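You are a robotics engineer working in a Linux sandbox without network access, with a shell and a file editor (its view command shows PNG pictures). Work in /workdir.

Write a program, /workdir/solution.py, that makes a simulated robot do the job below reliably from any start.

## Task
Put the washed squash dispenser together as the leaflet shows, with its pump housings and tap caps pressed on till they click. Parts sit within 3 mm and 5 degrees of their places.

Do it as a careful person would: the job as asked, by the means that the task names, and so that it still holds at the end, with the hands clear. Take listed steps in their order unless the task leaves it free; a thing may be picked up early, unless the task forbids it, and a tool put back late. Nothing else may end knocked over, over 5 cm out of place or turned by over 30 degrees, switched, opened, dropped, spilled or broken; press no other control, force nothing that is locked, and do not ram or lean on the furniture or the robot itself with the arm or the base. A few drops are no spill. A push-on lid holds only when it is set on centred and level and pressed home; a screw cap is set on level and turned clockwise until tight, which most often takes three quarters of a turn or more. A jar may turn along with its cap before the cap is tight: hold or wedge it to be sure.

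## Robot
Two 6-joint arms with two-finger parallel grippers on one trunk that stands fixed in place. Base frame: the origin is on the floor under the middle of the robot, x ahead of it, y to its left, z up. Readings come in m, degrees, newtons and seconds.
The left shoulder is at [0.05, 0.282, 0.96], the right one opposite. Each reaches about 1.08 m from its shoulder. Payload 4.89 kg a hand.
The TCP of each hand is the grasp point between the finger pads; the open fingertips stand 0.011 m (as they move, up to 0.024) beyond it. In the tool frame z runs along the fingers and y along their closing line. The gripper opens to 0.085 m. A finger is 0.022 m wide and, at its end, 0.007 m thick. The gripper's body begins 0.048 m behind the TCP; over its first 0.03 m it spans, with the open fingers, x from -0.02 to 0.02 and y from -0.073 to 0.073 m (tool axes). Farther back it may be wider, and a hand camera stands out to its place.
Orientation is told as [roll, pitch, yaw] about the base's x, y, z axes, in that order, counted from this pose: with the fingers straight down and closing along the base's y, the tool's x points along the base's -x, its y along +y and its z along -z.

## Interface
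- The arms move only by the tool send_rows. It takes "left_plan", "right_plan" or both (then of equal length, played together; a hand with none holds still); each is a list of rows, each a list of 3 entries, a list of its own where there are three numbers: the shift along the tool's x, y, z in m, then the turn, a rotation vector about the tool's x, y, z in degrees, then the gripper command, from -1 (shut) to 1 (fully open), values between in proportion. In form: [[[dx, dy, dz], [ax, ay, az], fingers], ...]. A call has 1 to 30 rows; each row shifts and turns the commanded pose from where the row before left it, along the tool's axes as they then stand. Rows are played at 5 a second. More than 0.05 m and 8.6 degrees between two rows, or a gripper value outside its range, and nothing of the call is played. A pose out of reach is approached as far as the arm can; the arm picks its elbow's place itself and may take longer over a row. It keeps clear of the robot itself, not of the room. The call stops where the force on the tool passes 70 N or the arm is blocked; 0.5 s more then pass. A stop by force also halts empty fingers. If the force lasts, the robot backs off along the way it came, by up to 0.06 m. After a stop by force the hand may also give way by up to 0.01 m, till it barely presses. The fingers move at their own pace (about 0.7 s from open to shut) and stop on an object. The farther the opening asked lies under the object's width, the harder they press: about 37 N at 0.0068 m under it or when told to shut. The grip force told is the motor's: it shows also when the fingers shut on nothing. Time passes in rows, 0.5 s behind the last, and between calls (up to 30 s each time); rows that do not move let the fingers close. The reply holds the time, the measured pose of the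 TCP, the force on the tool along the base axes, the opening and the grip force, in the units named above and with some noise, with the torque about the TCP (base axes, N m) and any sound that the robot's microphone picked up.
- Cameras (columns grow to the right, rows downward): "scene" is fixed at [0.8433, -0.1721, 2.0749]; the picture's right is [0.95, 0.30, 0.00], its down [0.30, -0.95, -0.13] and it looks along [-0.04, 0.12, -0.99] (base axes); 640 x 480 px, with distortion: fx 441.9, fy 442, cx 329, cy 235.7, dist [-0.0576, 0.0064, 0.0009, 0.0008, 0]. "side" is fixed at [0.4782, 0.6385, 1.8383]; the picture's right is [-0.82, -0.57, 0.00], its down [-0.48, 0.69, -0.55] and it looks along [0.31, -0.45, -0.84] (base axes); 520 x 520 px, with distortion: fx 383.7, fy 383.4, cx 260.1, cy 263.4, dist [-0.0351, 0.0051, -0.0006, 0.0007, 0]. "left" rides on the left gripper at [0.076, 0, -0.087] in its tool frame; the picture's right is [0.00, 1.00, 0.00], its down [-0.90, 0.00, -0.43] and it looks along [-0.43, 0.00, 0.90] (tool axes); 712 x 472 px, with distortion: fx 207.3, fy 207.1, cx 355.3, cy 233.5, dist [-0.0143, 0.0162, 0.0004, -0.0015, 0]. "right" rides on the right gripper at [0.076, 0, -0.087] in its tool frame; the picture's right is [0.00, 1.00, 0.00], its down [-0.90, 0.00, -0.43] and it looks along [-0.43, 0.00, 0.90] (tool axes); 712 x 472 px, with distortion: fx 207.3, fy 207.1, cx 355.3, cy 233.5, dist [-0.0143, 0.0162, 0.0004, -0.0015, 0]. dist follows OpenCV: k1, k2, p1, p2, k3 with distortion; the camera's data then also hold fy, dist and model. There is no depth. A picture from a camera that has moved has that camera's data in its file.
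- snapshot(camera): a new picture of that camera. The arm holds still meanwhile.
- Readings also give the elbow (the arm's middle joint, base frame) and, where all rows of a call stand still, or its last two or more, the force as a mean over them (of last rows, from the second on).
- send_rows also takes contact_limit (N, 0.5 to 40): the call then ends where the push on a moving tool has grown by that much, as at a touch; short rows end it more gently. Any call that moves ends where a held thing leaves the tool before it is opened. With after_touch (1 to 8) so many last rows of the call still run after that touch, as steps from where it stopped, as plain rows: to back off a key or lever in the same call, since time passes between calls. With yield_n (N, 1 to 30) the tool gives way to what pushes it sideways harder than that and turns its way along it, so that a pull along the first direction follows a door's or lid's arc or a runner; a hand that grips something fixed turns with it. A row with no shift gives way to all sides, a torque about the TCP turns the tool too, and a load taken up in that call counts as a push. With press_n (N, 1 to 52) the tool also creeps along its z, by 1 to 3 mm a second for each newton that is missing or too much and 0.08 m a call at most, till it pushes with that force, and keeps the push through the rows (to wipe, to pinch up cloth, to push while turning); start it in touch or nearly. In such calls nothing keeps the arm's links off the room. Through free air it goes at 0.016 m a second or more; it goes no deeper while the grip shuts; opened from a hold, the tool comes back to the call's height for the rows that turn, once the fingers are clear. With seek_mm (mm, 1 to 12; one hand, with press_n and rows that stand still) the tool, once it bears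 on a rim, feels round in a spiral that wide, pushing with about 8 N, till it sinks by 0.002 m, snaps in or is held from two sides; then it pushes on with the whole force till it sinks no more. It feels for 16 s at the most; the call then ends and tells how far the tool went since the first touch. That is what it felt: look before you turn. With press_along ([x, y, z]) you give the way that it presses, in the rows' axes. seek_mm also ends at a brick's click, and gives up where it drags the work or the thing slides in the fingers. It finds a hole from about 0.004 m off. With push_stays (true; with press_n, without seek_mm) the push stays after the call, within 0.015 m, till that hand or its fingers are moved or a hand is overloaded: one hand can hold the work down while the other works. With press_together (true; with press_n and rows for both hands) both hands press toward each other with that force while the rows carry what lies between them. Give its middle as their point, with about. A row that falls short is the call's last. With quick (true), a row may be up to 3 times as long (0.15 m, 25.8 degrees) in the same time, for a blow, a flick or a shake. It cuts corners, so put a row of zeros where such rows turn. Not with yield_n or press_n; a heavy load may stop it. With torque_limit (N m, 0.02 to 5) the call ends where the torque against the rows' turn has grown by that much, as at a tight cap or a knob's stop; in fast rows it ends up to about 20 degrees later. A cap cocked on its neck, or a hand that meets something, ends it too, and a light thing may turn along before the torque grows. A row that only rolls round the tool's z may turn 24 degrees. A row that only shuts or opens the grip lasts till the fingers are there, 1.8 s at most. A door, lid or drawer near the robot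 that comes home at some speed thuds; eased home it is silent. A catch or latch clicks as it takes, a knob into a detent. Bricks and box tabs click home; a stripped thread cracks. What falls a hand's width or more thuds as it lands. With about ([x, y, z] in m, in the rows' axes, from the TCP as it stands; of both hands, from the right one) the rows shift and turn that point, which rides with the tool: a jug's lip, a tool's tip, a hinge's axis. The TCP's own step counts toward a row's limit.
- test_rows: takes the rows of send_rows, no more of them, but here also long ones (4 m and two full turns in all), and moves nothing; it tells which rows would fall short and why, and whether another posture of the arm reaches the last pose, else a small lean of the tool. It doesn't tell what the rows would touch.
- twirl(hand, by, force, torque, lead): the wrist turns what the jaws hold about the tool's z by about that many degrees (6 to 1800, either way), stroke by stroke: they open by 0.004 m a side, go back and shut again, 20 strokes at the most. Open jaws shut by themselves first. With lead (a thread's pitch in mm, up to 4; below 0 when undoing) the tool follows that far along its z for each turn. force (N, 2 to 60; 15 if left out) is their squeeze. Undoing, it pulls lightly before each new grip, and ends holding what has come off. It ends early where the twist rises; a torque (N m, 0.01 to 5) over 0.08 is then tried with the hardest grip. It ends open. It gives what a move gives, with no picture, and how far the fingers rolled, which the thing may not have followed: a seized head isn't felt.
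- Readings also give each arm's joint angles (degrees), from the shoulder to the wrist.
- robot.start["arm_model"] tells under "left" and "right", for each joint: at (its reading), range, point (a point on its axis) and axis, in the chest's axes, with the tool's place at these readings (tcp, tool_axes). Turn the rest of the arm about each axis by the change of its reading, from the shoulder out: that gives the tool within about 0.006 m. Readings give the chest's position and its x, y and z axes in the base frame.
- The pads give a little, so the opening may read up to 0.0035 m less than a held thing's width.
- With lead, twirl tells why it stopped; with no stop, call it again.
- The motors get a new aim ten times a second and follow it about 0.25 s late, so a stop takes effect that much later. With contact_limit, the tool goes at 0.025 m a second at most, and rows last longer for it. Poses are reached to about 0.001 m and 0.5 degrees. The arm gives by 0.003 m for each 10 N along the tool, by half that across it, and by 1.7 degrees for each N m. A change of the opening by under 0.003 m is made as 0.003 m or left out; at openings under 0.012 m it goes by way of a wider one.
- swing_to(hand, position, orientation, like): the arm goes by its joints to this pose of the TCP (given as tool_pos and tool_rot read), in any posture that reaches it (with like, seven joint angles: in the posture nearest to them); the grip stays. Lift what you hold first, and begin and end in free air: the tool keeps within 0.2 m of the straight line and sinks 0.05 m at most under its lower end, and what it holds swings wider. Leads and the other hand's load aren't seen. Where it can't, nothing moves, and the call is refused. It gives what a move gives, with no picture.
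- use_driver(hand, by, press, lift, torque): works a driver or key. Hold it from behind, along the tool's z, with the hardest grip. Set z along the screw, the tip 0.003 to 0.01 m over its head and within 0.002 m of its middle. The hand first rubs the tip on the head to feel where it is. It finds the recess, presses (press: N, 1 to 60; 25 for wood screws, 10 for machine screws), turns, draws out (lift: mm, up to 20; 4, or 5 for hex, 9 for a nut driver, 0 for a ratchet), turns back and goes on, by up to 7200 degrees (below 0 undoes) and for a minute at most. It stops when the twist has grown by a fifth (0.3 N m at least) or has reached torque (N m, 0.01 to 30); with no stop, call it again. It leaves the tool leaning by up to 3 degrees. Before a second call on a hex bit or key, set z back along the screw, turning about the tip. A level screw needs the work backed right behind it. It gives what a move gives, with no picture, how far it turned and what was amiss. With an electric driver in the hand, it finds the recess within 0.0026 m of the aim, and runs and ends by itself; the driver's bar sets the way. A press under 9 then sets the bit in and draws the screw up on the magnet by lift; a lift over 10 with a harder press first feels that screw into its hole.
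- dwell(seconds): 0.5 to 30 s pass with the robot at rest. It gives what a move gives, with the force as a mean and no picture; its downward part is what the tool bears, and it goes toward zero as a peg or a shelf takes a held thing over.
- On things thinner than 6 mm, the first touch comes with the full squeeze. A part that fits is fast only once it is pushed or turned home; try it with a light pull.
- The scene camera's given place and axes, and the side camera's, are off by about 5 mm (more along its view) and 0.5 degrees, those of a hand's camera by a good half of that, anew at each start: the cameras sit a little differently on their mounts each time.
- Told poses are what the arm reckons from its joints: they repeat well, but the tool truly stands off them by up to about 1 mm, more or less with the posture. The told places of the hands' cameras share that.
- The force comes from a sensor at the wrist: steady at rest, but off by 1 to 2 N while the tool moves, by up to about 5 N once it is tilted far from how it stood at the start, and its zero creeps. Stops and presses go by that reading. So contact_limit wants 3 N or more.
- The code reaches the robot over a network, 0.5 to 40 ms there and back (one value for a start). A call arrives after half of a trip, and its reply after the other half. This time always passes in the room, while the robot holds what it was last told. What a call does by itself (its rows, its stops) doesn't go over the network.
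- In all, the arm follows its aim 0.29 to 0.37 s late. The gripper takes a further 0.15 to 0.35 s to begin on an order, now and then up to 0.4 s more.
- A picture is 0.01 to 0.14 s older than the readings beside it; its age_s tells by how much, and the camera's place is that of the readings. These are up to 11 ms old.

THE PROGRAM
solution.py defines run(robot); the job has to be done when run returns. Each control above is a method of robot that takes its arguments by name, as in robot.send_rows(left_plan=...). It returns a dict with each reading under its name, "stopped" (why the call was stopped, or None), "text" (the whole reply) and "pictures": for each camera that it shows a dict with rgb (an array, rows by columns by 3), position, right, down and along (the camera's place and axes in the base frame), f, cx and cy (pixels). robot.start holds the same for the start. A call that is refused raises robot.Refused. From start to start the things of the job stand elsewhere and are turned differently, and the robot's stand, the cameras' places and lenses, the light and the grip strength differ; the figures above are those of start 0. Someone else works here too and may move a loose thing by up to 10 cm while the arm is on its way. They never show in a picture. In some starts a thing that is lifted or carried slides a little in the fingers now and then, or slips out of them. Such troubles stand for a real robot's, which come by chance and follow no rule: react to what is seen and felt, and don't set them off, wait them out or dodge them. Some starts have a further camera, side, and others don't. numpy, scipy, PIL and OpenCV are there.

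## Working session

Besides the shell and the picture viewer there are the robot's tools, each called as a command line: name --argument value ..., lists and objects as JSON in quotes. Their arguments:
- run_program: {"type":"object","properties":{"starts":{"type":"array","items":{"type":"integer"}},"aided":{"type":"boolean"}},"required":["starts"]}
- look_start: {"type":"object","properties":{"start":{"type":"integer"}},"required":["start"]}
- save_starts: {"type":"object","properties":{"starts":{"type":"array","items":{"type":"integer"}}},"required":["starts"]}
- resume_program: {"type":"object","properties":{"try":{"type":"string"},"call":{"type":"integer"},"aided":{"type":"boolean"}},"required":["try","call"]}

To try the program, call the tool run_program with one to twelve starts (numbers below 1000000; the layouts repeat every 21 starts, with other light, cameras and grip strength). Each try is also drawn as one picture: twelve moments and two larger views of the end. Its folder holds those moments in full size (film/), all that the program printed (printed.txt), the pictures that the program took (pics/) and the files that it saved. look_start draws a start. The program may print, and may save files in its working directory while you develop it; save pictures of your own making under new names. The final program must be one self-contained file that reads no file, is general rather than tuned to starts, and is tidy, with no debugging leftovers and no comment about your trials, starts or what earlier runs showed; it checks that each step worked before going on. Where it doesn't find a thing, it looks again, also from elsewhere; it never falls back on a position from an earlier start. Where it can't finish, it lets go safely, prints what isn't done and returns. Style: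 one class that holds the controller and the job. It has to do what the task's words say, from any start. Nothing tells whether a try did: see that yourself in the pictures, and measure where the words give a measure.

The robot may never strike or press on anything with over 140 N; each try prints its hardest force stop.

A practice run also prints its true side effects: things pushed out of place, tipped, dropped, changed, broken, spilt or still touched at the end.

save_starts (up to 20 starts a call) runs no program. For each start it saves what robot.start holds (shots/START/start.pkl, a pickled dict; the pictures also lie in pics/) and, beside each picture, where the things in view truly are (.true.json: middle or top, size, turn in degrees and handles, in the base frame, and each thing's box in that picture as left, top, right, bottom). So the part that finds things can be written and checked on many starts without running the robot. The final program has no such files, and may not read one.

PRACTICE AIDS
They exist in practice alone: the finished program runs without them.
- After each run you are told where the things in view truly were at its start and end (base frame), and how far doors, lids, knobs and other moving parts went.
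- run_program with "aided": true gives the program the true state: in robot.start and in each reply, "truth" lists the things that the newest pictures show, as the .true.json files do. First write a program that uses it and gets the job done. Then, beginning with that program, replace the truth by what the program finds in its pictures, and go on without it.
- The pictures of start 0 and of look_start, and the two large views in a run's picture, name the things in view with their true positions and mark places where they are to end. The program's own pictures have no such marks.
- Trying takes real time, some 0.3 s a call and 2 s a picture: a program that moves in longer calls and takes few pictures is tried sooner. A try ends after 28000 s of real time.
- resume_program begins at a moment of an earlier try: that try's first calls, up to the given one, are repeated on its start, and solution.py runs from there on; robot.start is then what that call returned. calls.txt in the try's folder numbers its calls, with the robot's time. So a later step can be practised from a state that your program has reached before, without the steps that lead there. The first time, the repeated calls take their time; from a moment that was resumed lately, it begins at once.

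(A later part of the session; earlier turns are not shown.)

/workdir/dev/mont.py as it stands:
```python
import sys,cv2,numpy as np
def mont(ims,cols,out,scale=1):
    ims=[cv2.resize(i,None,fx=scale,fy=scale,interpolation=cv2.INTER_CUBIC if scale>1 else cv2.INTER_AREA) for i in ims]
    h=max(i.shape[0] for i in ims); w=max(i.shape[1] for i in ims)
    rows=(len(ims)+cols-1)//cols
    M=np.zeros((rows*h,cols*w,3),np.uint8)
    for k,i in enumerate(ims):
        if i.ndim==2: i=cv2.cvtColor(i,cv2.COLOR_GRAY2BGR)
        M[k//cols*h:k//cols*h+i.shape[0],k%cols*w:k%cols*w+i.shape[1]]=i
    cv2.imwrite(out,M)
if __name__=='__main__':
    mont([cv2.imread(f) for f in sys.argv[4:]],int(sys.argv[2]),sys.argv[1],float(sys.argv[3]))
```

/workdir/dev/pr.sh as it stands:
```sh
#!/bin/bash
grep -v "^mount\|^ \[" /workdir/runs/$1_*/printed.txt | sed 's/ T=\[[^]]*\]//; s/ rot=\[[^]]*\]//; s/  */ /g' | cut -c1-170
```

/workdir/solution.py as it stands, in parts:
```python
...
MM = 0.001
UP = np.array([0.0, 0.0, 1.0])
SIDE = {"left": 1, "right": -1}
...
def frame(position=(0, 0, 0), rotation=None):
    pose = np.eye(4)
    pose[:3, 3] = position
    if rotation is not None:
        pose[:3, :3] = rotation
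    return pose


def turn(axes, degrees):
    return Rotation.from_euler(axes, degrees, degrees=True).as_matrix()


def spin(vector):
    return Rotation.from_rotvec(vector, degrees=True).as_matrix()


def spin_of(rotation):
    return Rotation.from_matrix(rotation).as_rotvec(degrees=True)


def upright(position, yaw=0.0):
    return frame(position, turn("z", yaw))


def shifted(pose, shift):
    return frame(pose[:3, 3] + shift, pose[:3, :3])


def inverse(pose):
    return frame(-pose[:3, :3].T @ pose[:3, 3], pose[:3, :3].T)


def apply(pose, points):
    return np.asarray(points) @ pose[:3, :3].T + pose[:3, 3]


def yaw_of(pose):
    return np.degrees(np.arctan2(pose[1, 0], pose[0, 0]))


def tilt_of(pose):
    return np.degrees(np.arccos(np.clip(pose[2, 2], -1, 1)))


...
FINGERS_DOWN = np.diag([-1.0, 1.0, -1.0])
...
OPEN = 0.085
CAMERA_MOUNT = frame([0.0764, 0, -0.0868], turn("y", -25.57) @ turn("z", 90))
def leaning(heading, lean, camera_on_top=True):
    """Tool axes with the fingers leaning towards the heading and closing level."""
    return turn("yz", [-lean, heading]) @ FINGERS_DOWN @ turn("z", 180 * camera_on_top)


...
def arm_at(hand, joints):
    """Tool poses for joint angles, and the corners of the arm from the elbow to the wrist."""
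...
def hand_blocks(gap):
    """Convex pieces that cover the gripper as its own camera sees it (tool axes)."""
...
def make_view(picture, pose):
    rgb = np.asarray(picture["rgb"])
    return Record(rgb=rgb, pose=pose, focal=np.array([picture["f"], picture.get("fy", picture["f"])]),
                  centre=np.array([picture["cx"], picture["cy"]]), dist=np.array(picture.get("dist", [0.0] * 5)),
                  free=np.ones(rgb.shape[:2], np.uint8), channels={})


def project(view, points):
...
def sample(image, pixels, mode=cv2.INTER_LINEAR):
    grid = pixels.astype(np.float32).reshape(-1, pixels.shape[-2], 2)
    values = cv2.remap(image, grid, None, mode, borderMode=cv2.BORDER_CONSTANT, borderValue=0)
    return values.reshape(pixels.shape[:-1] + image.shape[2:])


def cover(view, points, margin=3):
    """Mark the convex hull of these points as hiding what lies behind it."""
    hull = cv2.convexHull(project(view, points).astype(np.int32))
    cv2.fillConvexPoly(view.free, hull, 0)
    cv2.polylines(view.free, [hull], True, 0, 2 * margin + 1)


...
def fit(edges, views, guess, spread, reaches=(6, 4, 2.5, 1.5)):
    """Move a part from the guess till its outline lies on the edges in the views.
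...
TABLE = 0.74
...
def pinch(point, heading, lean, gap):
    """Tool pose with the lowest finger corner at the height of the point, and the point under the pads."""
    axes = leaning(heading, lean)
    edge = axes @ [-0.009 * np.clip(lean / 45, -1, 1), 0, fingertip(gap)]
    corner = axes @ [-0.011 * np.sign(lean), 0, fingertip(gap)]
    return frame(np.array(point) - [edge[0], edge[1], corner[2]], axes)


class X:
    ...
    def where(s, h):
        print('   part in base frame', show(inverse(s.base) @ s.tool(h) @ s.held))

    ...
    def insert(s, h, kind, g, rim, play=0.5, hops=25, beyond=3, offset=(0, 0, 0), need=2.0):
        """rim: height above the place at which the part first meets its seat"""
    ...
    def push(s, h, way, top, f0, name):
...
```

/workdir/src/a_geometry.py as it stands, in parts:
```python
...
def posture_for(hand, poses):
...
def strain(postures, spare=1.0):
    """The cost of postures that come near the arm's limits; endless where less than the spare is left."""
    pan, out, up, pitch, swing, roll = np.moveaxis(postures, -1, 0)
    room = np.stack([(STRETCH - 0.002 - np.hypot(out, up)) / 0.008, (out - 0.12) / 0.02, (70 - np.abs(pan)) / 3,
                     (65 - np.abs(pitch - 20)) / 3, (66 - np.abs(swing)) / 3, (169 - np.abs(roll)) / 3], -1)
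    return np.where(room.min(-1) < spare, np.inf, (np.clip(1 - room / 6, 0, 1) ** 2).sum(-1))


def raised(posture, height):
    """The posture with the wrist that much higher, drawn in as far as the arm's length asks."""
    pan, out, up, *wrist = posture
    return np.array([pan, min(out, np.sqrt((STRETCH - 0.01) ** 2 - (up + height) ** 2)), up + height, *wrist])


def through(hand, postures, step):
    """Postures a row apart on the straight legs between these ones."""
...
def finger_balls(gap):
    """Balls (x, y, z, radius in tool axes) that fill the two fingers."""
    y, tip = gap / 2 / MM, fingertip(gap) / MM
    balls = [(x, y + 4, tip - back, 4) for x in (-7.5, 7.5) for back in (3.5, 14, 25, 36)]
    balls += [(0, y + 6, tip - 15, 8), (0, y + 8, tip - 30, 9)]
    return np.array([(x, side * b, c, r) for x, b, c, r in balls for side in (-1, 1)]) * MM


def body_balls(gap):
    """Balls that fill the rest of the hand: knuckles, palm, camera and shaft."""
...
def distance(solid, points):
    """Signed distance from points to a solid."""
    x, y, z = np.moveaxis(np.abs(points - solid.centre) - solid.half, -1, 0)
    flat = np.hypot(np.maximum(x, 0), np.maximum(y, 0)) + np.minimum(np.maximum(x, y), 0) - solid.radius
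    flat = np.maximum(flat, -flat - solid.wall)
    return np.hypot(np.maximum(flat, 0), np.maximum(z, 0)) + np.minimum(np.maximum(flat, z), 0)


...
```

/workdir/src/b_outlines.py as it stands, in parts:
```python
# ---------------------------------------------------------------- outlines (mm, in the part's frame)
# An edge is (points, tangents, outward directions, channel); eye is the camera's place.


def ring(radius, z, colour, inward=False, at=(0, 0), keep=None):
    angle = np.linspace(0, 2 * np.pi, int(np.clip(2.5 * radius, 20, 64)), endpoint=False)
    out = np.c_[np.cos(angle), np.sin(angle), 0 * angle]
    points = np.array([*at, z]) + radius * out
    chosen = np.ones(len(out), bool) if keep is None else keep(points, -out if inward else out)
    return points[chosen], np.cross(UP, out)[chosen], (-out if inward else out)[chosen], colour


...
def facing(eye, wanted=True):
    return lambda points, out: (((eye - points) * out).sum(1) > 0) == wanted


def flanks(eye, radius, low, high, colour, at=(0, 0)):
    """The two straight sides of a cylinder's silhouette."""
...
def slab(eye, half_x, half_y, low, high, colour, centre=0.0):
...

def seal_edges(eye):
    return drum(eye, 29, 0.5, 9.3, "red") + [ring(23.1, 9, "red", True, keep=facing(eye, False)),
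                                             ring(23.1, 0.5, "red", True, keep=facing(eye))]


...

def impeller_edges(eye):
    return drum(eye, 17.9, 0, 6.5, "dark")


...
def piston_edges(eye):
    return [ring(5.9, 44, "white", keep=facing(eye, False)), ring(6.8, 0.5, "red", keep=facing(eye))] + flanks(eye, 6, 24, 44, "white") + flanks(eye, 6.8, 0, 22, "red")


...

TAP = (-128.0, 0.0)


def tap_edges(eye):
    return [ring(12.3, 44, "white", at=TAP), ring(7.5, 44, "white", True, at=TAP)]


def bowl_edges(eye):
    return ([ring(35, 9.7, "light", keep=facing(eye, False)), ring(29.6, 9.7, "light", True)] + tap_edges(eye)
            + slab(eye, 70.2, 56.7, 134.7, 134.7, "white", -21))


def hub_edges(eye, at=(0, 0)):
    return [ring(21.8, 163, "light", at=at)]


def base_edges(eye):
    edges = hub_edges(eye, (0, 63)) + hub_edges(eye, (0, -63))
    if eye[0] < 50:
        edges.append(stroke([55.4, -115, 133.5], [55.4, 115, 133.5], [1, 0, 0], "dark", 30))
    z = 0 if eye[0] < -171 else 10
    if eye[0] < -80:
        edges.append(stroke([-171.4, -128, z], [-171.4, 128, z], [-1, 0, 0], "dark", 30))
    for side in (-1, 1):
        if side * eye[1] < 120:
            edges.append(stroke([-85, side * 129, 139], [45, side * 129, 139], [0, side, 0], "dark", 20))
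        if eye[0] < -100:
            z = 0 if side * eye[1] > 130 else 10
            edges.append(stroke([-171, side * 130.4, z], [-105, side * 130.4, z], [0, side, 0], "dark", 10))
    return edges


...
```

```bash
cd /workdir; bash dev/pr.sh 012 | head -90
```

```text
==== fetch bush
table fit [748.7 -92.22 739.41] rpy [-0. -0. 40.] 1.0 80 [0.18 0.16 0.63 0.01 0.01 0.01]
 truth pump bush [0.749, -0.093, 0.747] -74.0 0 [0.74, 0.754]
[grip] t=174.4 p=[741. -98.3 768.9] F=[0.1 0.4 0.4] gap=12.1 g=36.7
in hand bush change [0.41 0.03 0.02] rpy [ 0.01 -0.34 -0. ] 0.7 21 [0.25 0.14 0.5 0.49 0.88 0.01]
 truth pump bush [0.749, -0.093, 0.807] -74.0 0 [0.8, 0.814]
base fit [950.02 0.12 740.28] rpy [-0. 0. 0.03] 0.96 243 [0.12 0.1 0.18 0.01 0.01 0.09]
in hand bush change [0.18 0.01 0.03] rpy [ 0. -0.33 -0. ] 0.83 25 [0.24 0.14 0.5 0.49 0.87 0.01]
 truth pump bush [0.95, 0.063, 0.941] -69.0 1 [0.934, 0.948]
 hop 0 4 [0. 0.] landed [ 0.55 0.44 -0.55] F [-1.1 1. 4. ]
 part in base frame [ 0.64 63.62 164.52] rpy [ 0.09 -0.37 45.03]
 truth pump bush [0.95, 0.063, 0.912] -68.0 0 [0.905, 0.919]
[grip] t=196.4 p=[943.3 56.5 932.4] F=[-0.2 0.9 0.3] gap=22.0 g=0.1
 truth pump bush [0.95, 0.063, 0.912] -68.0 0 [0.905, 0.919]
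==== fetch impeller
table fit [ 779.86 -327.18 740.25] rpy [ -0. -0. -35.] 0.99 87 [0.17 0.16 0.56 0.01 0.01 0.01]
 truth impeller [0.78, -0.327, 0.746] -125.0 0 [0.74, 0.752]
[grip] t=218.5 p=[ 773. -321.9 768.5] F=[ 2.5 -0.2 2.2] gap=36.0 g=37.3
in hand impeller change [ 0.15 0.01 -0.07] rpy [-0.01 0.02 -0. ] 1.0 34 [0.17 0.12 0.44 0.49 1. 0.01]
 truth impeller [0.779, -0.327, 0.806] -125.0 0 [0.8, 0.812]
base fit [949.93 0.4 740.37] rpy [-0. 0. 0.01] 0.96 220 [0.13 0.11 0.2 0.01 0.01 0.09]
in hand impeller change [-0.04 -0.01 -0.16] rpy [0. 0.06 0. ] 0.97 33 [0.2 0.13 0.46 0.5 1. 0.01]
 truth impeller [0.95, 0.062, 0.941] -45.0 0 [0.935, 0.948]
 hop 0 1 [0. 0.] landed [0.39 0.24 0.17] F [-0.1 1.7 1.1]
 part in base frame [ 0.39 63.32 165.19] rpy [ 0.07 -0.13 45.15]
 truth impeller [0.95, 0.063, 0.911] -45.0 0 [0.905, 0.917]
[grip] t=244.9 p=[944.1 57.4 934. ] F=[-0.2 1.7 0.2] gap=45.6 g=0.1
 truth impeller [0.95, 0.063, 0.911] -45.0 0 [0.905, 0.917]
==== fetch housing
table fit [823.93 251.8 738.88] rpy [ 0. 0. -25.] 0.85 158 [0.13 0.12 0.38 0.01 0.01 0.01]
 truth pump housing [0.823, 0.25, 0.76] -79.0 0 [0.74, 0.781]
[grip] t=264.5 p=[817. 254.4 769.9] F=[-3.1 3.3 -0.8] gap=51.5 g=36.2
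in hand housing change [ 0.45 0.03 -0.81] rpy [-0.17 0.16 -0. ] 0.97 63 [0.3 0.13 0.35 0.27 0.56 0.01]
 truth pump housing [0.823, 0.251, 0.82] -79.0 0 [0.799, 0.84]
base fit [951.58 0.56 739.06] rpy [-0. 0. 0.02] 0.83 285 [0.12 0.15 0.18 0.01 0.01 0.09]
in hand housing change [0.46 0.01 0.15] rpy [-0.04 -0.5 0. ] 0.78 51 [0.34 0.13 0.4 0.28 0.61 0.01]
 hop 0 2 [0. 0.] landed [ 0.06 -0.44 9.32] F [-3.6 2.5 -0.4]
 part in base frame [ 0.05 62.51 159.33] rpy [ -0.05 -0.04 -40.09]
[press 8] t=283.9 p=[945.6 68.3 930. ] F=[-6.3 1.9 2. ] gap=51.5 g=36.4
 part in base frame [ 0.26 62.43 159.24] rpy [ -0.13 -0.14 -40.15]
[press 14] t=285.4 p=[945.6 68.2 930. ] F=[-8.8 4.2 6.6] gap=51.5 g=36.7
 part in base frame [ 0.25 62.32 159.24] rpy [ -0.13 -0.14 -40.25]
[press 20] t=286.8 p=[945.6 68.1 929.9] F=[-10.2 6. 11.7] gap=51.5 g=36.5
 part in base frame [ 0.33 62.23 159.16] rpy [ -0.06 -0.24 -40.19]
[press 26] t=288.3 p=[945.6 68.1 929.9] F=[-13.1 6. 16.5] gap=51.5 g=36.3
 part in base frame [ 0.33 62.23 159.16] rpy [ -0.06 -0.24 -40.19]
[press 32] t=289.8 p=[945.6 68. 929.7] F=[-18.9 8.4 21.4] gap=51.5 g=36.6
 part in base frame [ 0.44 62.08 158.98] rpy [ 0.02 -0.44 -40.22]
 TEXT ['heard: snap']
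[press 38] t=291.4 p=[945.7 67.9 928. ] F=[-21.7 11.2 23.7] gap=51.5 g=37.0
 part in base frame [ 0.73 62.03 157.31] rpy [ 0.33 -0.64 -40.27]
[grip] t=294.0 p=[946.7 68.2 928. ] F=[-3.3 2.6 -1.9] gap=62.3 g=0.1
==== fetch tube
 TEXT ['the right forearm leant on something, up to 27 N', 'stops so far: 1', 'stopped in row 4 (right hand): the arm was blocked']
 TEXT ['the right forearm leant on something, up to 14 N', 'stops so far: 1']
table fit [ 690.27 -355.72 744.95] rpy [-0. -0. 25.] 0.98 102 [0.15 0.14 0.62 0.01 0.01 0.01]
 truth spray tube [0.69, -0.357, 0.777] -67.0 0 [0.745, 0.809]
 TEXT ['stops so far: 1']
 TEXT ['stops so far: 1']
 TEXT ['stops so far: 1']
[grip] t=311.5 p=[ 681.5 -359.6 795.8] F=[0.2 1.2 1.2] gap=12.1 g=36.7
 TEXT ['stops so far: 1']
in hand tube change [ 0.15 0.01 -0.03] rpy [-0.11 0.06 -0. ] 0.95 19 [0.98 0.15 0.49 0.25 0.87 0.01]
 truth spray tube [0.69, -0.357, 0.837] -67.0 0 [0.805, 0.869]
 TEXT ['stops so far: 1']
 TEXT ['stops so far: 1']
 TEXT ['stops so far: 1']
 TEXT ['stops so far: 1']
base fit [950.31 0.32 740.14] rpy [-0. 0. 0.09] 0.64 145 [0.19 0.15 0.29 0.01 0.01 0.13]
 TEXT ['stops so far: 1']
in hand tube change [ 0.05 0.01 -0.01] rpy [-0.13 0.02 -0. ] 0.91 20 [0.98 0.15 0.49 0.22 0.87 0.01]
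 truth spray tube [0.95, 0.063, 0.979] -48.0 0 [0.947, 1.011]
 TEXT ['stops so far: 1']
 TEXT ['stops so far: 1']
 TEXT ['stops so far: 1']
 TEXT ['stops so far: 1', 'stopped in row 8 (right hand): touch']
 hop 0 2 [0. 0.] landed [-0.19 -0.22 7.89] F [-0.3 2.1 1.5]
 part in base frame [ -0.09 62.84 185.91] rpy [-0.01 -0.12 44.81]
 truth spray tube [0.95, 0.062, 0.958] -48.0 0 [0.926, 0.99]
 TEXT ['stops so far: 1']
[grip] t=333.0 p=[943. 56.1 976.9] F=[-0.6 1.7 0.3] gap=22.3 g=0.0
 TEXT ['stops so far: 1']
 truth spray tube [0.95, 0.062, 0.958] -47.0 0 [0.926, 0.99]
 TEXT ['stops so far: 1']
 TEXT ['stops so far: 1']
```

```bash
cd /workdir; python3 - <<'E'
s=open('src/b_outlines.py').read()
s=s.replace('''def seal_edges(eye):''','''def offset(edges, eye, shift):
    return [(points + shift, *rest) for points, *rest in edges(eye - shift)]


def seal_edges(eye):''')
s=s.replace('''def impeller_edges(eye):''','''def shaded_bush_edges(eye):
    return [ring(6, 14, "any"), ring(3.6, 0, "any", True)]


def impeller_edges(eye):''')
s=s.replace('''    return [ring(5.9, 44, "white", keep=facing(eye, False)), ring(6.8, 0.5, "red", keep=facing(eye))] + flanks(eye, 6, 24, 44, "white") + flanks(eye, 6.8, 0, 22, "red")
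''','''    return ([ring(5.9, 44, "white", keep=facing(eye, False)), ring(6.8, 0.5, "red", keep=facing(eye))]
            + flanks(eye, 6, 24, 44, "white") + flanks(eye, 6.8, 0, 22, "red"))
''')
i=s.index('TAP = (-128.0'); j=s.index('    if eye[0] < 50:')
s=s[:i]+'''def tap_edges(eye):
    return [ring(12.3, 44, "white", at=TAP), ring(7.5, 44, "white", True, at=TAP)]


def rim_edges(eye):
    return slab(eye, 70.2, 56.7, 134.7, 134.7, "white", BOWL_MIDDLE[0])


def bowl_edges(eye):
    return [ring(35, 9.7, "light", keep=facing(eye, False)), ring(29.6, 9.7, "light", True)] + tap_edges(eye) + rim_edges(eye)


def base_edges(eye, housings=()):
    """housings: the sides (y) of the hubs that a housing hides."""
    edges = []
    for y in HUBS:
        edges += offset(housing_edges, eye, [0, y, 159.5]) if y in housings else [ring(21.8, 163, "light", at=(0, y))]
'''+s[j:]
s=s.replace('''eye is the camera's place.
''','''eye is the camera's place.

HUBS = (63, -63)
TAP = (-128, 0)
BOWL_MIDDLE = (-21, 0)
''')
open('src/b_outlines.py','w').write(s)
E
cat > src/c_parts.py <<'E'


# ---------------------------------------------------------------- the parts
# The base's frame lies on the table between the hubs with x to the back; a bowl's lies in its hole.

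ROUND = 0
LEANS = {40: 0.0, 32: 0.2, 48: 0.3, 24: 0.6, 55: 0.8, 14: 1.2, -15: 1.4, -24: 1.0, -32: 1.0, -40: 1.2}


def kind(name, solids, edges=None, period=ROUND, grips=(), parent="base", seats=(), rim=0, **more):
    """A sort of part and how it is fitted; lengths are given in mm.

    period: the turn after which it looks the same. grips: point, heading and width of each pinch.
    seats: its places in the parent's frame. rim: how far over the seat it first meets it when off centre.
    play: its room to the sides there. above: how high over the seat it arrives. aside: how far it is held
    aside to see the seat. guide: the parent's edges that show the seat. force: the hardest push that it gets.
    slant: the sideways share of that push. clicks: it is home when it snaps. foot: its height over the table."""
    more = {"play": 0.5, "above": 35, "aside": 30, "guide": None, "force": 15, "slant": 0.0, "clicks": False,
            "foot": 0, "held_edges": edges, "heavy": False, **more}
    more.update({key: more[key] * MM for key in ("play", "above", "aside", "foot")})
    grasps = [Record(point=np.array(point) * MM, width=width * MM, cost=cost,
                     tool=pinch(np.array(point) * MM, heading, lean, width * MM))
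              for point, heading, width in grips for lean, cost in LEANS.items()]
    return Record(name=name, solids=solids, edges=edges, period=period, grasps=grasps, parent=parent,
                  seats=[frame(np.array(seat) * MM) for seat in seats], rim=rim * MM,
                  skin=np.vstack([skin(solid) for solid in solids]), **more)


def on_hubs(z):
    return [(0, y, z) for y in HUBS]


BASE = kind("base", [box("dark", 76, 130, 0, 139, (-21, 0)), box("dark", 39, 130, 0, 19, (-132, 0))]
            + [rod("pale", 22, 135, 165, (0, y)) for y in HUBS], base_edges, 360)
RACK = kind("rack", [box("blue", 20, 50, 0, 20)], period=180)
PAN = kind("drip pan", [box("dark", 28, 105, 0, 22)], pan_edges, 180,
           [((0, y, 11), 0, 3) for y in (103.5, -103.5)], seats=[(-132, 0, 12)], rim=7, play=0.9, force=5)
GRID = kind("drip grid", [box("pale", 23.5, 100.5, 0, 17), box("other", 11, 7, 17, 31)], grid_edges, 180,
            [((0, 0, 20), 0, 13)], seats=[(-132, 0, 16)], rim=18, play=0.9, above=45, force=6)
SEAL = kind("bowl seal", [rod("red", 29, 0, 10, wall=6)], seal_edges,
            grips=[((0, y, 5), 0, 6) for y in (25.5, -25.5)], seats=on_hubs(160), rim=5, force=6)
BUSH = kind("pump bush", [rod("pale", 6, 0, 14)], bush_edges, grips=[((0, 0, 4), 0, 12)],
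            seats=on_hubs(165), rim=15, held_edges=shaded_bush_edges, force=25)
IMPELLER = kind("impeller", [rod("dark", 18, 0, 12)], impeller_edges, grips=[((0, 0, 3), 0, 36)],
                seats=on_hubs(165), rim=14)
HOUSING = kind("pump housing", [rod("blue", 25.7, 0, 28), rod("blue", 10.3, 28, 41)], housing_edges,
               grips=[((0, 0, 8), 0, 51.5)], seats=on_hubs(160), rim=5, above=40, force=55, clicks=True)
TUBE = kind("spray tube", [rod("pale", 6, 0, 64)], tube_edges, grips=[((0, 0, 25), 0, 12)], parent="pump housing",
            seats=[(0, 0, 26.5)], rim=14, play=0.4, guide=housing_edges, foot=5, force=25)
BOWL = kind("dispenser bowl", [box("pale", 70, 57, 0, 135, BOWL_MIDDLE, wall=3), rod("pale", 12.4, 0, 44, TAP)],
            bowl_edges, 360,
            [((-21, y, 115), heading, 3) for y in (55.5, -55.5) for heading in (0, 180)]
            + [((x, 0, 115), heading, 3) for x in (47.5, -89.5) for heading in (90, -90)],
            seats=on_hubs(135), rim=10, play=0.8, above=128, force=6, heavy=True)
PISTON = kind("tap piston", [rod("red", 7, 0, 22), rod("pale", 6, 22, 45)], piston_edges, grips=[((0, 0, 36), 0, 12)],
              parent="dispenser bowl", seats=[(*TAP, 12)], rim=32, above=50, guide=tap_edges, force=6)
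CAP = kind("tap cap", [rod("dark", 17, 0, 24.5), rod("red", 10, 24.5, 31)], cap_edges, grips=[((0, 0, 5), 0, 34)],
           parent="dispenser bowl", seats=[(*TAP, 38)], rim=6, guide=tap_edges, force=50, slant=0.8, clicks=True)
LID = kind("bowl lid", [box("dark", 72, 59, 0, 10), box("dark", 30, 6, 10, 29)], lid_edges, 180,
           [((0, 0, 15), 0, 12), ((0, 0, 15), 90, 60)], parent="dispenser bowl", seats=[(*BOWL_MIDDLE, 127.3)],
           rim=7.7, play=0.7, aside=90, guide=rim_edges, force=10)

LEAFLET_ORDER = (PAN, GRID, SEAL, SEAL, BUSH, BUSH, IMPELLER, IMPELLER, HOUSING, HOUSING, TUBE, TUBE,
                 BOWL, BOWL, PISTON, PISTON, CAP, CAP, LID, LID)
SEARCH_ORDER = (BOWL, LID, PAN, GRID, RACK, TUBE, HOUSING, SEAL, CAP, IMPELLER, PISTON, BUSH)

# What the arms keep out of: in the base's frame the table, the pins, the leaflet, the wall and its shelf ...
ROOM = ([box("", 450, 700, -300, 0, (120, 0)), box("", 200, 320, 0, 110, (380, 440)), box("", 170, 320, 0, 320, (410, 440)),
         box("", 1500, 100, -700, 2000, (0, -950)), box("", 400, 200, -700, 480, (-975, -785))]
        + [rod("", 3, 165, 180, (0, y)) for y in HUBS])
# ... and in the robot's frame its trunk and the arm that rests.
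TRUNK = box("", 160, 160, 0, 1700)
RESTING_ARM = {hand: box("", 330, 140, 950, 1500, (180, -350 * SIDE[hand])) for hand in SIDE}
E
cat > src/e_finder.py <<'E'


def camera_mount(picture):
    """Where a hand's camera truly sits, from how it sees the open fingers."""
    seen = fit(gripper_edges, [make_view(picture, CAMERA_MOUNT)], np.eye(4), [3, 3, 3, 0.3, 0.3, 0.3], (20, 14, 8, 4, 2, 1.5))
    return inverse(seen.pose) @ CAMERA_MOUNT


# ---------------------------------------------------------------- finding parts on the table

COLOURS = ("red", "blue", "dark", "pale", "other")


def plane(area, cell, z=0.0):
    """A grid of points at the height z over an area."""
    x, y = np.meshgrid(*(np.arange(-half, half, cell) for half in area.half), indexing="ij")
    return apply(area.pose, np.stack([x, y, np.full_like(x, z)], -1).reshape(-1, 3)).reshape(*x.shape, 3)


def tell_colours(view, table):
    """Note for each pixel how far it is red, blue, dark, pale or anything else than the wood of the table."""
    levels = np.log(cv2.GaussianBlur(view.rgb.astype(np.float32), (0, 0), 0.6) + 12)
    pixels = project(view, plane(table, 0.01))
    wood = sample(levels, pixels)[sample(view.free, pixels, cv2.INTER_NEAREST) > 0]
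    wood = wood if len(wood) > 20 else levels.reshape(-1, 3)
    warmth = wood[:, 0] - wood[:, 2]
    r, g, b = np.moveaxis(levels - np.median(wood[warmth >= np.median(warmth)], 0), -1, 0)
    red = np.clip((r - g - 0.1) / 0.35, 0, 1)
    blue = np.clip((b - r - 0.55) / 0.4, 0, 1)
    grey = np.clip((b - r - 0.03) / 0.24, 0, 1) * (1 - blue)
    shade = np.clip((-(r + g + b) / 3 - 0.4) / 0.4, 0, 1)
    view.colours = np.stack([red, blue, shade * (1 - red) * (1 - blue), grey * (1 - shade)], -1).astype(np.float32)


def colours_at(views, points):
    """The colours that the views agree on at a grid of points; the nearer views count most."""
    total, weights = 0, 1e-6
    for view in views:
        pixels = project(view, points)
        weight = sample(view.free, pixels, cv2.INTER_NEAREST) / ((points - view.pose[:3, 3]) ** 2).sum(-1) ** 2
        total, weights = total + weight[..., None] * sample(view.colours, pixels), weights + weight
    colours = (total / weights[..., None]).astype(np.float32)
    return dict(zip(COLOURS, [*np.moveaxis(colours, -1, 0), colours.sum(-1)]))


def search(sort, views, area, count=1, rest=None, yaws=None):
    """The likeliest poses in the area, with their scores: there the part's solids are filled with
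    their colours and bare wood lies round them. rest: how the part lies on the table."""
    rest = frame(sort.foot * UP) if rest is None else rest
    corners = apply(rest, sort.skin)
    size = np.hypot(corners[:, 0], corners[:, 1]).max()
    cell = 0.002 if size < 0.04 else 0.004
    if yaws is None:
        period = sort.period if tilt_of(rest) % 180 < 1 else 360
        yaws = np.arange(0, max(period, 1), np.degrees(2.5 * cell / size))
    heights = corners[:, 2].min() + np.ptp(corners[:, 2]) * np.array([0.08, 0.45, 0.88])
    layers = [colours_at(views, plane(area, cell, z)) for z in heights]
    around = Record(pose=np.eye(4), half=[(np.ceil(size / cell) + 5) * cell + 1e-6] * 2)
    near = np.stack([plane(around, cell, z) for z in heights])

    def share(colour, masks):
        return sum(cv2.filter2D(layer[colour], -1, mask / (masks.sum() + 1e-6), borderType=cv2.BORDER_CONSTANT)
                   for layer, mask in zip(layers, masks) if mask.any())

    scores = []
    for yaw in yaws:
        local = apply(inverse(upright(yaw=yaw) @ rest), near.reshape(-1, 3)).reshape(near.shape)
        depths = np.array([distance(solid, local) for solid in sort.solids]) / cell
        filled = [share(solid.colour, np.clip(0.5 - depth, 0, 1)) for solid, depth in zip(sort.solids, depths)]
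        round_it = (np.abs(depths.min(0) - 2.8) < 1.3) * np.all([~filled_by(solid, local) for solid in sort.solids], 0)
        scores.append(np.prod(np.maximum(filled, 1e-3), 0) ** (1 / len(filled)) - share("other", round_it * 1.0))
    best, which, places = np.max(scores, 0), np.argmax(scores, 0), plane(area, cell)
    found = []
    for _ in range(count):
        at = np.unravel_index(best.argmax(), best.shape)
        found.append(Record(score=best[at], pose=upright(places[at], yaw_of(area.pose) + yaws[which[at]]) @ rest))
        best[np.linalg.norm(places - places[at], axis=-1) < max(1.2 * size, 0.02)] = -1
    return found


def filled_by(solid, points):
    """Whether points lie within a solid's outer walls."""
    return distance(Record(**{**vars(solid), "wall": np.inf}), points) < 0
E
cat > src/f_job.py <<'E'


# ---------------------------------------------------------------- the job

WORK_AREA = Record(pose=frame([-0.07, 0, 0]), half=(0.26, 0.69))
SURVEY = [(-0.02, 0.16), (-0.02, 0.42), (-0.3, 0.42), (-0.3, 0.14), (-0.3, -0.14), (-0.3, -0.42), (-0.02, -0.42), (-0.02, -0.16)]
SURVEY_SHIFTS = [(0, 0), (0.09, 0.07), (-0.04, -0.09)]
SPARE_SPOTS = [upright([x, y, 0], yaw) for x in (-0.24, -0.16, -0.08) for y in np.arange(-0.56, 0.57, 0.08)
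               for yaw in range(0, 360, 30)]
FINGER_ROOM = 0.016
TOUCH = 4
TRIES = 5


class Assembler:
    """Controls the two arms, one at a time, and does the job."""

    def __init__(self, robot):
        self.robot = robot
        self.reply = robot.start
        self.mounts = {hand: camera_mount(robot.start["pictures"][hand]) for hand in SIDE}
        self.hand = "left"
        self.aim = self.tool()
        self.fingers = OPEN
        self.base = None
        self.parts = []
        self.load = None
        self.surveys = 0

    # ------------------------------------------------------------ readings

    def tool(self, hand=None):
        hand = hand or self.hand
        return frame(self.reply[hand + "_tool_pos"], turn("xyz", self.reply[hand + "_tool_rot"]) @ FINGERS_DOWN)

    def gap(self):
        return self.reply[self.hand + "_finger_gap"]

    def force(self):
        return np.array(self.reply[self.hand + "_wrist_force"])

    def look(self):
        picture = self.robot.snapshot(camera=self.hand)["pictures"][self.hand]
        view = make_view(picture, self.tool() @ self.mounts[self.hand])
        for block in hand_blocks(self.gap()):
            cover(view, apply(self.tool(), block), 1)
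        return view

    # ------------------------------------------------------------ moving

    def play(self, poses, **options):
        """Send tool poses as rows. False where a touch ended them."""
        for first in range(0, len(poses), 30):
            rows = []
            for pose in poses[first:first + 30]:
                step = inverse(self.aim) @ pose
                rows.append([step[:3, 3].tolist(), spin_of(step[:3, :3]).tolist(), 2 * self.fingers / OPEN - 1])
                self.aim = pose
            self.reply = self.robot.send_rows(**{self.hand + "_plan": rows}, **options)
            if self.reply["stopped"]:
                self.aim = self.tool()
            if self.load and self.gap() < self.load.grasp.width - min(0.004, self.load.grasp.width / 2):
                raise RuntimeError(f"the {self.load.part.kind.name} slipped out of the fingers")
            if self.reply["stopped"]:
                if "contact_limit" not in options:
                    raise RuntimeError(f"the arm was stopped: {self.reply['stopped']}")
                return False
        return True

    def move(self, pose, step=0.03, still=0, **options):
        """Go on a straight line."""
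        start = self.aim
        shift, twist = pose[:3, 3] - start[:3, 3], spin_of(pose[:3, :3] @ start[:3, :3].T)
        count = int(max(np.linalg.norm(shift) / step, np.linalg.norm(twist) / 8)) + 1
        line = [frame(start[:3, 3] + shift * part, spin(twist * part) @ start[:3, :3]) for part in np.arange(1, count + 1) / count]
        return self.play(line + [pose] * still, **options)

    def rise(self, height, step=0.015):
        """Go straight up, or as far up as the arm reaches."""
        self.aim = self.tool()
        line = shifted(np.array([self.aim] * 8), np.linspace(0, height, 8)[:, None] * UP)
        within = np.isfinite(strain(posture_for(self.hand, line), 0))
        self.move(line[within][-1] if within.any() else self.aim, step, still=2)

    def lower(self, depth, limit=TOUCH, step=0.002):
        """Go straight down till something is touched. True where nothing was."""
        return self.move(shifted(self.aim, -depth * UP), step, contact_limit=limit)

    def swing(self, pose):
        """Go by the joints on a route that is clear of everything known."""
        path = self.route(posture_for(self.hand, self.tool()), posture_for(self.hand, pose))
        self.aim = self.tool()
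        self.play([*arm_at(self.hand, path)[0], pose, pose])

    def hover(self, pose, tries=4):
        """Come down to the pose from a little above till the hand stands exactly there."""
        for done in range(tries):
            self.play([shifted(pose, 0.005 * UP), pose, pose, pose])
            tool, gain = self.tool(), 1 / (done + 1)
            miss = pose[:3, 3] - tool[:3, 3]
            self.aim = frame(pose[:3, 3] - gain * miss, spin(gain * spin_of(tool[:3, :3] @ pose[:3, :3].T)) @ pose[:3, :3])
            if np.hypot(*miss[:2]) < 0.3 * MM:
                break
        self.aim = frame(tool[:3, 3], self.aim[:3, :3])

    def grip(self, gap):
        self.fingers = min(gap, OPEN)
        self.play([self.aim])

    def park(self):
        self.swing(frame([0.42, 0.3 * SIDE[self.hand], 1.02], FINGERS_DOWN))

    def use(self, hand):
        """Rest the working arm where it is the other's turn."""
        if hand != self.hand:
            self.park()
            self.hand = hand
            self.aim = self.tool()
            self.fingers = min(self.gap(), OPEN)

    # ------------------------------------------------------------ keeping clear

    def clearances(self, hand, postures, gap, target=None):
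        """For each posture how far arm, hand and load stay from each solid. The fingers may touch the target."""
        poses, corners = arm_at(hand, postures)
        fingers = finger_balls(gap)
        balls = np.vstack([fingers, body_balls(gap)])
        if self.load:
            balls = np.vstack([balls, np.pad(apply(self.load.held, self.load.part.kind.skin), ((0, 0), (0, 1)))])
        forearm = np.linspace(corners[:, 0], corners[:, 1], 7, axis=1)
        wrist = np.linspace(corners[:, 1], corners[:, 2], 3, axis=1)
        centres = np.concatenate([apply(poses, balls[:, :3]), forearm, wrist, corners[:, 3:]], 1)
        radii = np.pad(balls[:, 3], (0, 11), constant_values=0.062)
        things = [(np.eye(4), [TRUNK, RESTING_ARM[hand]], 0, 0)]
        if self.base:
            things.append((self.base.pose, ROOM + BASE.solids, 0, 0))
        things += [(part.pose, part.kind.solids, len(fingers) * (part is target), 0.003 * (not part.seat and part is not target))
                   for part in self.parts if not (self.load and part is self.load.part)]
        room = []
        for pose, solids, first, doubt in things:
            local = apply(inverse(pose), centres[:, first:])
            room += [(distance(solid, local) - radii[first:]).min(1) - doubt for solid in solids]
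        return np.stack(room, 1)

    def costs(self, hand, poses, gap, height=0.0, target=None):
        """How awkward each tool pose is when it is reached from that height; endless where it can't be."""
        flat = poses.reshape(-1, 4, 4)
        postures = posture_for(hand, flat)
        cost = strain(postures) + strain(posture_for(hand, shifted(flat, height * UP))) / 2
        reached = np.isfinite(cost)
        if reached.any():
            room = self.clearances(hand, postures[reached], gap, target)
            cost[reached] += np.where(room.min(1) < MM, np.inf, 2 * (np.clip(1 - room / 0.02, 0, 1) ** 2).sum(1))
        return cost.reshape(poses.shape[:-2])

    def effort(self, hand, poses):
        """A small cost for the way that the arm has to go to these poses."""
        change = np.abs(posture_for(hand, poses) - posture_for(hand, self.tool(hand)))
        return 0.2 * (hand != self.hand) + np.sqrt(change @ [0.001, 0.1, 0.1, 0.001, 0.001, 0.001])

    def route(self, start, end):
        """The postures from start to end that arch no higher than it takes to keep clear."""
        gap = max(self.fingers, self.gap())
        at_ends = self.clearances(self.hand, np.array([start, end]), gap).min(0)
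        heavy = self.load and self.load.part.kind.heavy
        arches = sorted(product((0, 0.05, 0.1, 0.16, 0.23, 0.3), repeat=2), key=sum)
        for margin, drawn_in, (first, last) in product((0.03, 0.012), (1, 0.75, 0.5), arches):
            vias = [raised(start, first), raised(end, last)]
            if drawn_in < 1:
                vias[1:1] = [via * [1, drawn_in, 1, 1, 1, 1] for via in vias]
            path = through(self.hand, [start, *vias, end], 0.025 if heavy else 0.04)
            between = np.vstack([path, (path[1:] + path[:-1]) / 2])
            if (self.clearances(self.hand, between, gap) > np.minimum(margin, at_ends - 0.004)).all():
                return path
        raise RuntimeError("there is no clear way for the arm")

    def vantage(self, pose, back=0.0, aside=0.0):
        """A clear pose near this one to look from: moved back from where the fingers point, aside and, if need be, up."""
        ahead = pose[:3, 2] * [1, 1, 0]
        shift = aside * pose[:3, 1] - back * ahead / (np.linalg.norm(ahead) + 1e-9)
        shifts = [share * shift + height * UP for share in (1, 0.6, 0.3, 0) for height in (0, 0.02, 0.045)]
        poses = shifted(np.array([pose] * len(shifts)), np.array(shifts))
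        postures = posture_for(self.hand, poses)
        good = np.isfinite(strain(postures, 0.2)) & (self.clearances(self.hand, postures, max(self.fingers, self.gap())).min(1) > 0.008)
        return poses[good.argmax()] if good.any() else pose

    # ------------------------------------------------------------ finding things

    def work_area(self):
        return Record(pose=self.base.pose @ WORK_AREA.pose, half=WORK_AREA.half)

    def find_base(self):
        """Find the base in the scene camera's picture, else in those of the resting hands."""
        area = Record(pose=frame([0.85, 0, TABLE]), half=(0.45, 0.9))
        for camera in ("scene", *SIDE):
            picture = self.robot.snapshot(camera=camera)["pictures"][camera]
            view = make_view(picture, frame(picture["position"], np.transpose([picture[key] for key in ("right", "down", "along")])))
            tell_colours(view, area)
            found = search(BASE, [view], area, yaws=np.arange(-72, 73, 4))[0]
            if found.score > 0.3:
                self.base = Record(kind=BASE, pose=found.pose)
                return
        raise RuntimeError("the dispenser's base is not to be seen")

    def view_over(self, place):
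        """A picture of the table from above a place in the base's frame; None where no hand gets there."""
        point = apply(self.base.pose, [*place, 0])
        choices = list(product((0.24, 0.32, 0.4), range(0, 360, 15), (26, 40)))
        poses = np.array([frame(point + height * UP, leaning(heading, lean)) for height, heading, lean in choices])
        liking = np.array([5 * height - np.cos(np.radians(heading - yaw_of(self.base.pose))) for height, heading, _ in choices])
        costs = {hand: self.costs(hand, shifted(poses, -0.03 * UP), OPEN, 0.03) + liking + self.effort(hand, poses) for hand in SIDE}
        hand = min(SIDE, key=lambda hand: costs[hand].min())
        if np.isinf(costs[hand].min()):
            return None
        self.use(hand)
        self.fingers = OPEN
        self.swing(poses[costs[hand].argmin()])
        return self.look()

    def survey(self):
        """Look the table over, from other places each time, and note where the base and the loose parts are."""
        shift = SURVEY_SHIFTS[self.surveys % len(SURVEY_SHIFTS)]
        views = [view for place in SURVEY[::SIDE[self.hand]] if (view := self.view_over(np.add(place, shift)))]
        for view in views:
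            tell_colours(view, self.work_area())
        if not self.surveys:
            nearby = Record(pose=self.base.pose, half=(0.25, 0.25))
            guess = search(BASE, views, nearby, yaws=np.arange(-9, 10, 1.5))[0].pose
            self.base.pose = fit(base_edges, views, guess, [4, 4, 0.1, 0.01, 0.01, 2], (4, 2.5, 1.5)).pose
        self.surveys += 1
        self.parts = [part for part in self.parts if part.seat]
        for part in [self.base, *self.parts]:
            self.hide(part, views)
        for sort in SEARCH_ORDER:
            missing = (LEAFLET_ORDER.count(sort) or 1) - sum(part.kind is sort for part in self.parts)
            for found in search(sort, views, self.work_area(), missing) if missing else ():
                if found.score > 0.15:
                    part = Record(kind=sort, pose=found.pose, seat=None)
                    if sort.edges:
                        part.pose = fit(sort.edges, views, part.pose, self.spread(part, 2), (3, 2, 1.5)).pose
                    self.parts.append(part)
                    self.hide(part, views)

    @staticmethod
    def hide(part, views):
        for view, solid in product(views, part.kind.solids):
            cover(view, apply(part.pose, skin(solid, 1)), 1)

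    @staticmethod
    def spread(part, slack):
        """How far a fit may move a part that stands on the table (mm, degrees)."""
        return [slack, slack, 0.5, 0.01, 0.01, 0.01 if part.kind.period == ROUND else slack]

    def run(self):
        for hand in ("right", "left"):
            self.use(hand)
        self.park()
        self.find_base()
        self.survey()


def run(robot):
    Assembler(robot).run()
E
cat > src/z_debug.py <<'E'


# ================================================================ development only
import pickle, time, traceback
np.set_printoptions(precision=1, suppress=True, linewidth=200)
LOG = []
_search, _fit = search, fit


def show(pose):
    return f"{pose[:3,3]/MM} {Rotation.from_matrix(pose[:3,:3]).as_euler('xyz',degrees=True)}"


def search(sort, views, area, count=1, *a, **k):
    t = time.time()
    found = _search(sort, views, area, count + 1, *a, **k)
    print('  search', sort.name, ' '.join(f"{f.score:.2f}@{f.pose[0,3]/MM:.0f},{f.pose[1,3]/MM:.0f},{yaw_of(f.pose):.0f}" for f in found), f'{time.time()-t:.1f}s')
    return found[:count]


class Debug(Assembler):
    def look(self):
        o = self.robot.snapshot(camera=self.hand)
        snap, self.robot = self.robot, Record(snapshot=lambda camera: o)
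        view = Assembler.look(self)
        self.robot = snap
        self.truth = o.get('truth')
        pic = dict(o['pictures'][self.hand]); pic['rgb'] = cv2.imencode('.png', np.asarray(pic['rgb']))[1]
        tag = '/'.join(f.name for f in traceback.extract_stack()[-4:-1])
        LOG.append(dict(tag=tag, hand=self.hand, pic=pic, tool=self.tool(), mount=self.mounts[self.hand], gap=self.gap(), truth=self.truth,
                        base=self.base and self.base.pose, clock=self.reply['clock'], parts=[(p.kind.name, p.pose, bool(p.seat)) for p in self.parts],
                        load=self.load and (self.load.part.kind.name, self.load.held)))
        return view


def run(robot):
    job = Debug(robot)
    try:
        job.run()
    finally:
        pickle.dump(LOG, open('log.pkl', 'wb'))
E
cat > build.sh <<'E'
#!/bin/bash
cd /workdir
if [ "$1" = final ]; then cat src/[a-f]_*.py > solution.py; else cat src/[a-f]_*.py src/z_debug.py > solution.py; fi
cat src/[a-f]_*.py > dev/sol.py
python3 -c "import sys; sys.path.insert(0,'/workdir'); import solution"
E
chmod +x build.sh; ./build.sh
cat > /tmp/t.py <<'E'
import sys,pickle,time
sys.path.insert(0,'/workdir/dev')
from sol import *
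for s in range(20):
    st=pickle.load(open(f'shots/{s}/start.pkl','rb'))
    area = Record(pose=frame([0.85, 0, TABLE]), half=(0.45, 0.9)); out=f'{s:2d}'
    for camera in ('scene','left','right'):
        picture=st['pictures'][camera]; t=time.time()
        view = make_view(picture, frame(picture["position"], np.transpose([picture[key] for key in ("right", "down", "along")])))
        tell_colours(view, area)
        found = search(BASE, [view], area, 2, yaws=np.arange(-72, 73, 4))
        f=found[0]
        out+=f" | {f.score:.2f}@{f.pose[0,3]/MM:.0f},{f.pose[1,3]/MM:.0f},{yaw_of(f.pose):.0f} ({found[1].score:.2f})"
    print(out,round(time.time()-t,1))
E
python3 /tmp/t.py
```

```text
 0 | 0.11@1272,784,4 (0.09) | 0.08@996,436,-48 (0.01) | 0.15@1216,228,-72 (0.15) 1.6
 1 | 0.09@896,180,72 (0.06) | 0.21@896,-420,72 (0.19) | 0.16@1216,-712,72 (0.16) 1.5
 2 | 0.20@888,-64,-72 (0.05) | 0.18@1280,768,-4 (0.17) | 0.17@1216,384,-72 (0.17) 1.5
 3 | 0.17@908,0,0 (0.11) | 0.11@1004,444,-48 (0.10) | 0.16@1216,-728,72 (0.11) 1.5
 4 | 0.11@904,0,0 (0.09) | 0.15@1216,-260,72 (0.14) | 0.13@1216,224,-72 (0.12) 1.5
 5 | 0.23@916,-220,-72 (0.02) | 0.18@1216,-320,72 (0.15) | 0.11@1236,68,-48 (0.01) 1.9
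 6 | 0.17@900,8,0 (0.09) | 0.22@1040,-288,16 (0.07) | 0.16@1276,312,-4 (0.15) 1.7
 7 | 0.27@912,4,0 (0.06) | 0.16@1224,-68,68 (0.15) | 0.16@1216,-612,72 (0.16) 1.8
 8 | 0.10@944,-156,-52 (0.00) | 0.16@1276,-268,4 (0.11) | 0.16@1224,228,-68 (0.15) 1.8
 9 | 0.21@888,192,72 (0.11) | 0.19@1216,724,-72 (0.19) | 0.15@1220,-720,68 (0.15) 1.8
10 | 0.19@896,-4,0 (0.03) | 0.19@1216,-156,72 (0.14) | 0.12@1272,-768,4 (0.09) 1.8
11 | 0.17@908,0,0 (0.02) | 0.19@1216,-164,72 (0.18) | 0.16@1216,312,-72 (0.15) 1.9
12 | 0.21@928,-188,-72 (0.05) | 0.18@1216,-240,72 (0.17) | 0.16@1220,180,-68 (0.08) 1.8
13 | 0.16@900,60,0 (0.04) | 0.14@1220,712,-72 (0.08) | 0.17@1216,104,-72 (0.14) 1.7
14 | 0.24@752,-520,-44 (0.03) | 0.32@952,-672,40 (0.15) | 0.07@580,-252,32 (0.04) 1.8
15 | 0.22@932,-168,-68 (0.10) | 0.15@1276,-284,4 (0.13) | 0.16@1216,-692,72 (0.13) 1.8
16 | 0.17@924,-60,0 (0.03) | 0.18@1216,-220,72 (0.16) | 0.13@1216,216,-72 (0.11) 1.7
17 | 0.21@900,-180,-72 (0.03) | 0.18@1216,-252,72 (0.18) | 0.14@1272,-652,4 (0.10) 1.7
18 | 0.23@904,-48,0 (0.04) | 0.18@1224,-172,68 (0.16) | 0.12@948,292,-28 (0.01) 1.8
19 | 0.19@904,52,0 (0.00) | 0.10@1232,-288,60 (0.03) | 0.03@984,456,72 (0.02) 1.7
```

```bash
cd /workdir; python3 - <<'E'
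s=open('src/e_finder.py').read()
s=s.replace('''        round_it = (np.abs(depths.min(0) - 2.8) < 1.3) * np.all([~filled_by(solid, local) for solid in sort.solids], 0)
        scores.append(np.prod(np.maximum(filled, 1e-3), 0) ** (1 / len(filled)) - share("other", round_it * 1.0))
''','''        bare = 1 - share("other", 1.0 * (np.abs(depths.min(0)[:1] - 2.8) < 1.3))
        scores.append(np.prod(np.maximum(filled, 1e-3), 0) ** (1 / len(filled)) * np.maximum(bare, 0))
''')
s=s[:s.index('\n\ndef filled_by')]
open('src/e_finder.py','w').write(s)
s=open('src/c_parts.py').read()
s=s.replace('BOWL_MIDDLE, wall=3)','BOWL_MIDDLE)')
open('src/c_parts.py','w').write(s)
E
./build.sh; python3 /tmp/t.py; cat > /tmp/t2.py <<'E'
import sys,pickle,time
sys.path.insert(0,'/workdir/dev')
from sol import *
from mont import mont
ims=[]
for s in (0,2,5,8):
    st=pickle.load(open(f'shots/{s}/start.pkl','rb'))
    area = Record(pose=frame([0.85, 0, TABLE]), half=(0.45, 0.9))
    picture=st['pictures']['scene']
    view = make_view(picture, frame(picture["position"], np.transpose([picture[key] for key in ("right", "down", "along")])))
    tell_colours(view, area)
    c=view.colours
    im=np.stack([c[...,1]+c[...,3],0.5*c[...,2]+c[...,3],c[...,0]+c[...,3]],-1)
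    ims.append((np.clip(im,0,1)*255).astype(np.uint8))
mont(ims,2,'/tmp/m.png',1)
E
python3 /tmp/t2.py
```

```text
 0 | 0.47@956,0,0 (0.30) | 0.46@992,456,-20 (0.38) | 0.36@1012,388,-44 (0.31) 1.3
 1 | 0.36@900,8,0 (0.31) | 0.50@928,-432,64 (0.39) | 0.40@1224,-740,64 (0.32) 1.2
 2 | 0.54@908,108,0 (0.23) | 0.44@1276,768,-4 (0.39) | 0.34@764,164,4 (0.34) 1.2
 3 | 0.52@908,0,0 (0.39) | 0.46@908,-512,0 (0.43) | 0.44@1216,-752,72 (0.31) 1.1
 4 | 0.41@900,-8,0 (0.36) | 0.33@1224,-260,-72 (0.32) | 0.41@1224,-664,-72 (0.35) 1.3
 5 | 0.48@904,-44,0 (0.41) | 0.43@992,-556,-8 (0.36) | 0.28@780,-252,0 (0.27) 1.2
 6 | 0.49@892,-4,0 (0.38) | 0.53@1000,496,-20 (0.32) | 0.40@1220,-616,-72 (0.37) 1.2
 7 | 0.58@912,0,0 (0.36) | 0.46@1016,452,-60 (0.45) | 0.32@772,60,4 (0.31) 1.2
 8 | 0.38@908,56,0 (0.30) | 0.45@904,-432,12 (0.37) | 0.38@808,-532,-72 (0.31) 1.2
 9 | 0.51@900,4,0 (0.40) | 0.42@1220,740,-72 (0.34) | 0.39@1232,-740,56 (0.33) 1.2
10 | 0.52@892,0,0 (0.41) | 0.46@984,464,-36 (0.46) | 0.43@1272,-768,0 (0.28) 1.2
11 | 0.49@904,4,0 (0.36) | 0.47@992,432,-52 (0.43) | 0.36@1224,-588,-72 (0.36) 1.2
12 | 0.52@904,-4,0 (0.27) | 0.44@1036,-504,0 (0.37) | 0.45@1216,-768,72 (0.38) 1.2
13 | 0.46@892,52,0 (0.32) | 0.43@1220,736,-68 (0.40) | 0.40@1276,144,0 (0.40) 1.2
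14 | 0.54@748,-516,-44 (0.35) | 0.42@960,-668,28 (0.29) | 0.33@536,-796,-68 (0.23) 1.2
15 | 0.50@896,-4,0 (0.36) | 0.37@960,-492,-72 (0.37) | 0.42@796,16,16 (0.36) 1.2
16 | 0.50@920,-60,0 (0.33) | 0.44@964,348,-64 (0.32) | 0.44@1192,-776,72 (0.29) 1.3
17 | 0.51@900,-4,0 (0.29) | 0.45@952,440,-48 (0.43) | 0.46@1220,-616,-72 (0.32) 1.2
18 | 0.52@900,-48,0 (0.33) | 0.40@972,360,-60 (0.38) | 0.33@968,284,-24 (0.29) 1.2
19 | 0.52@900,52,0 (0.28) | 0.50@936,-492,-60 (0.42) | 0.31@1092,488,-44 (0.31) 1.3
```

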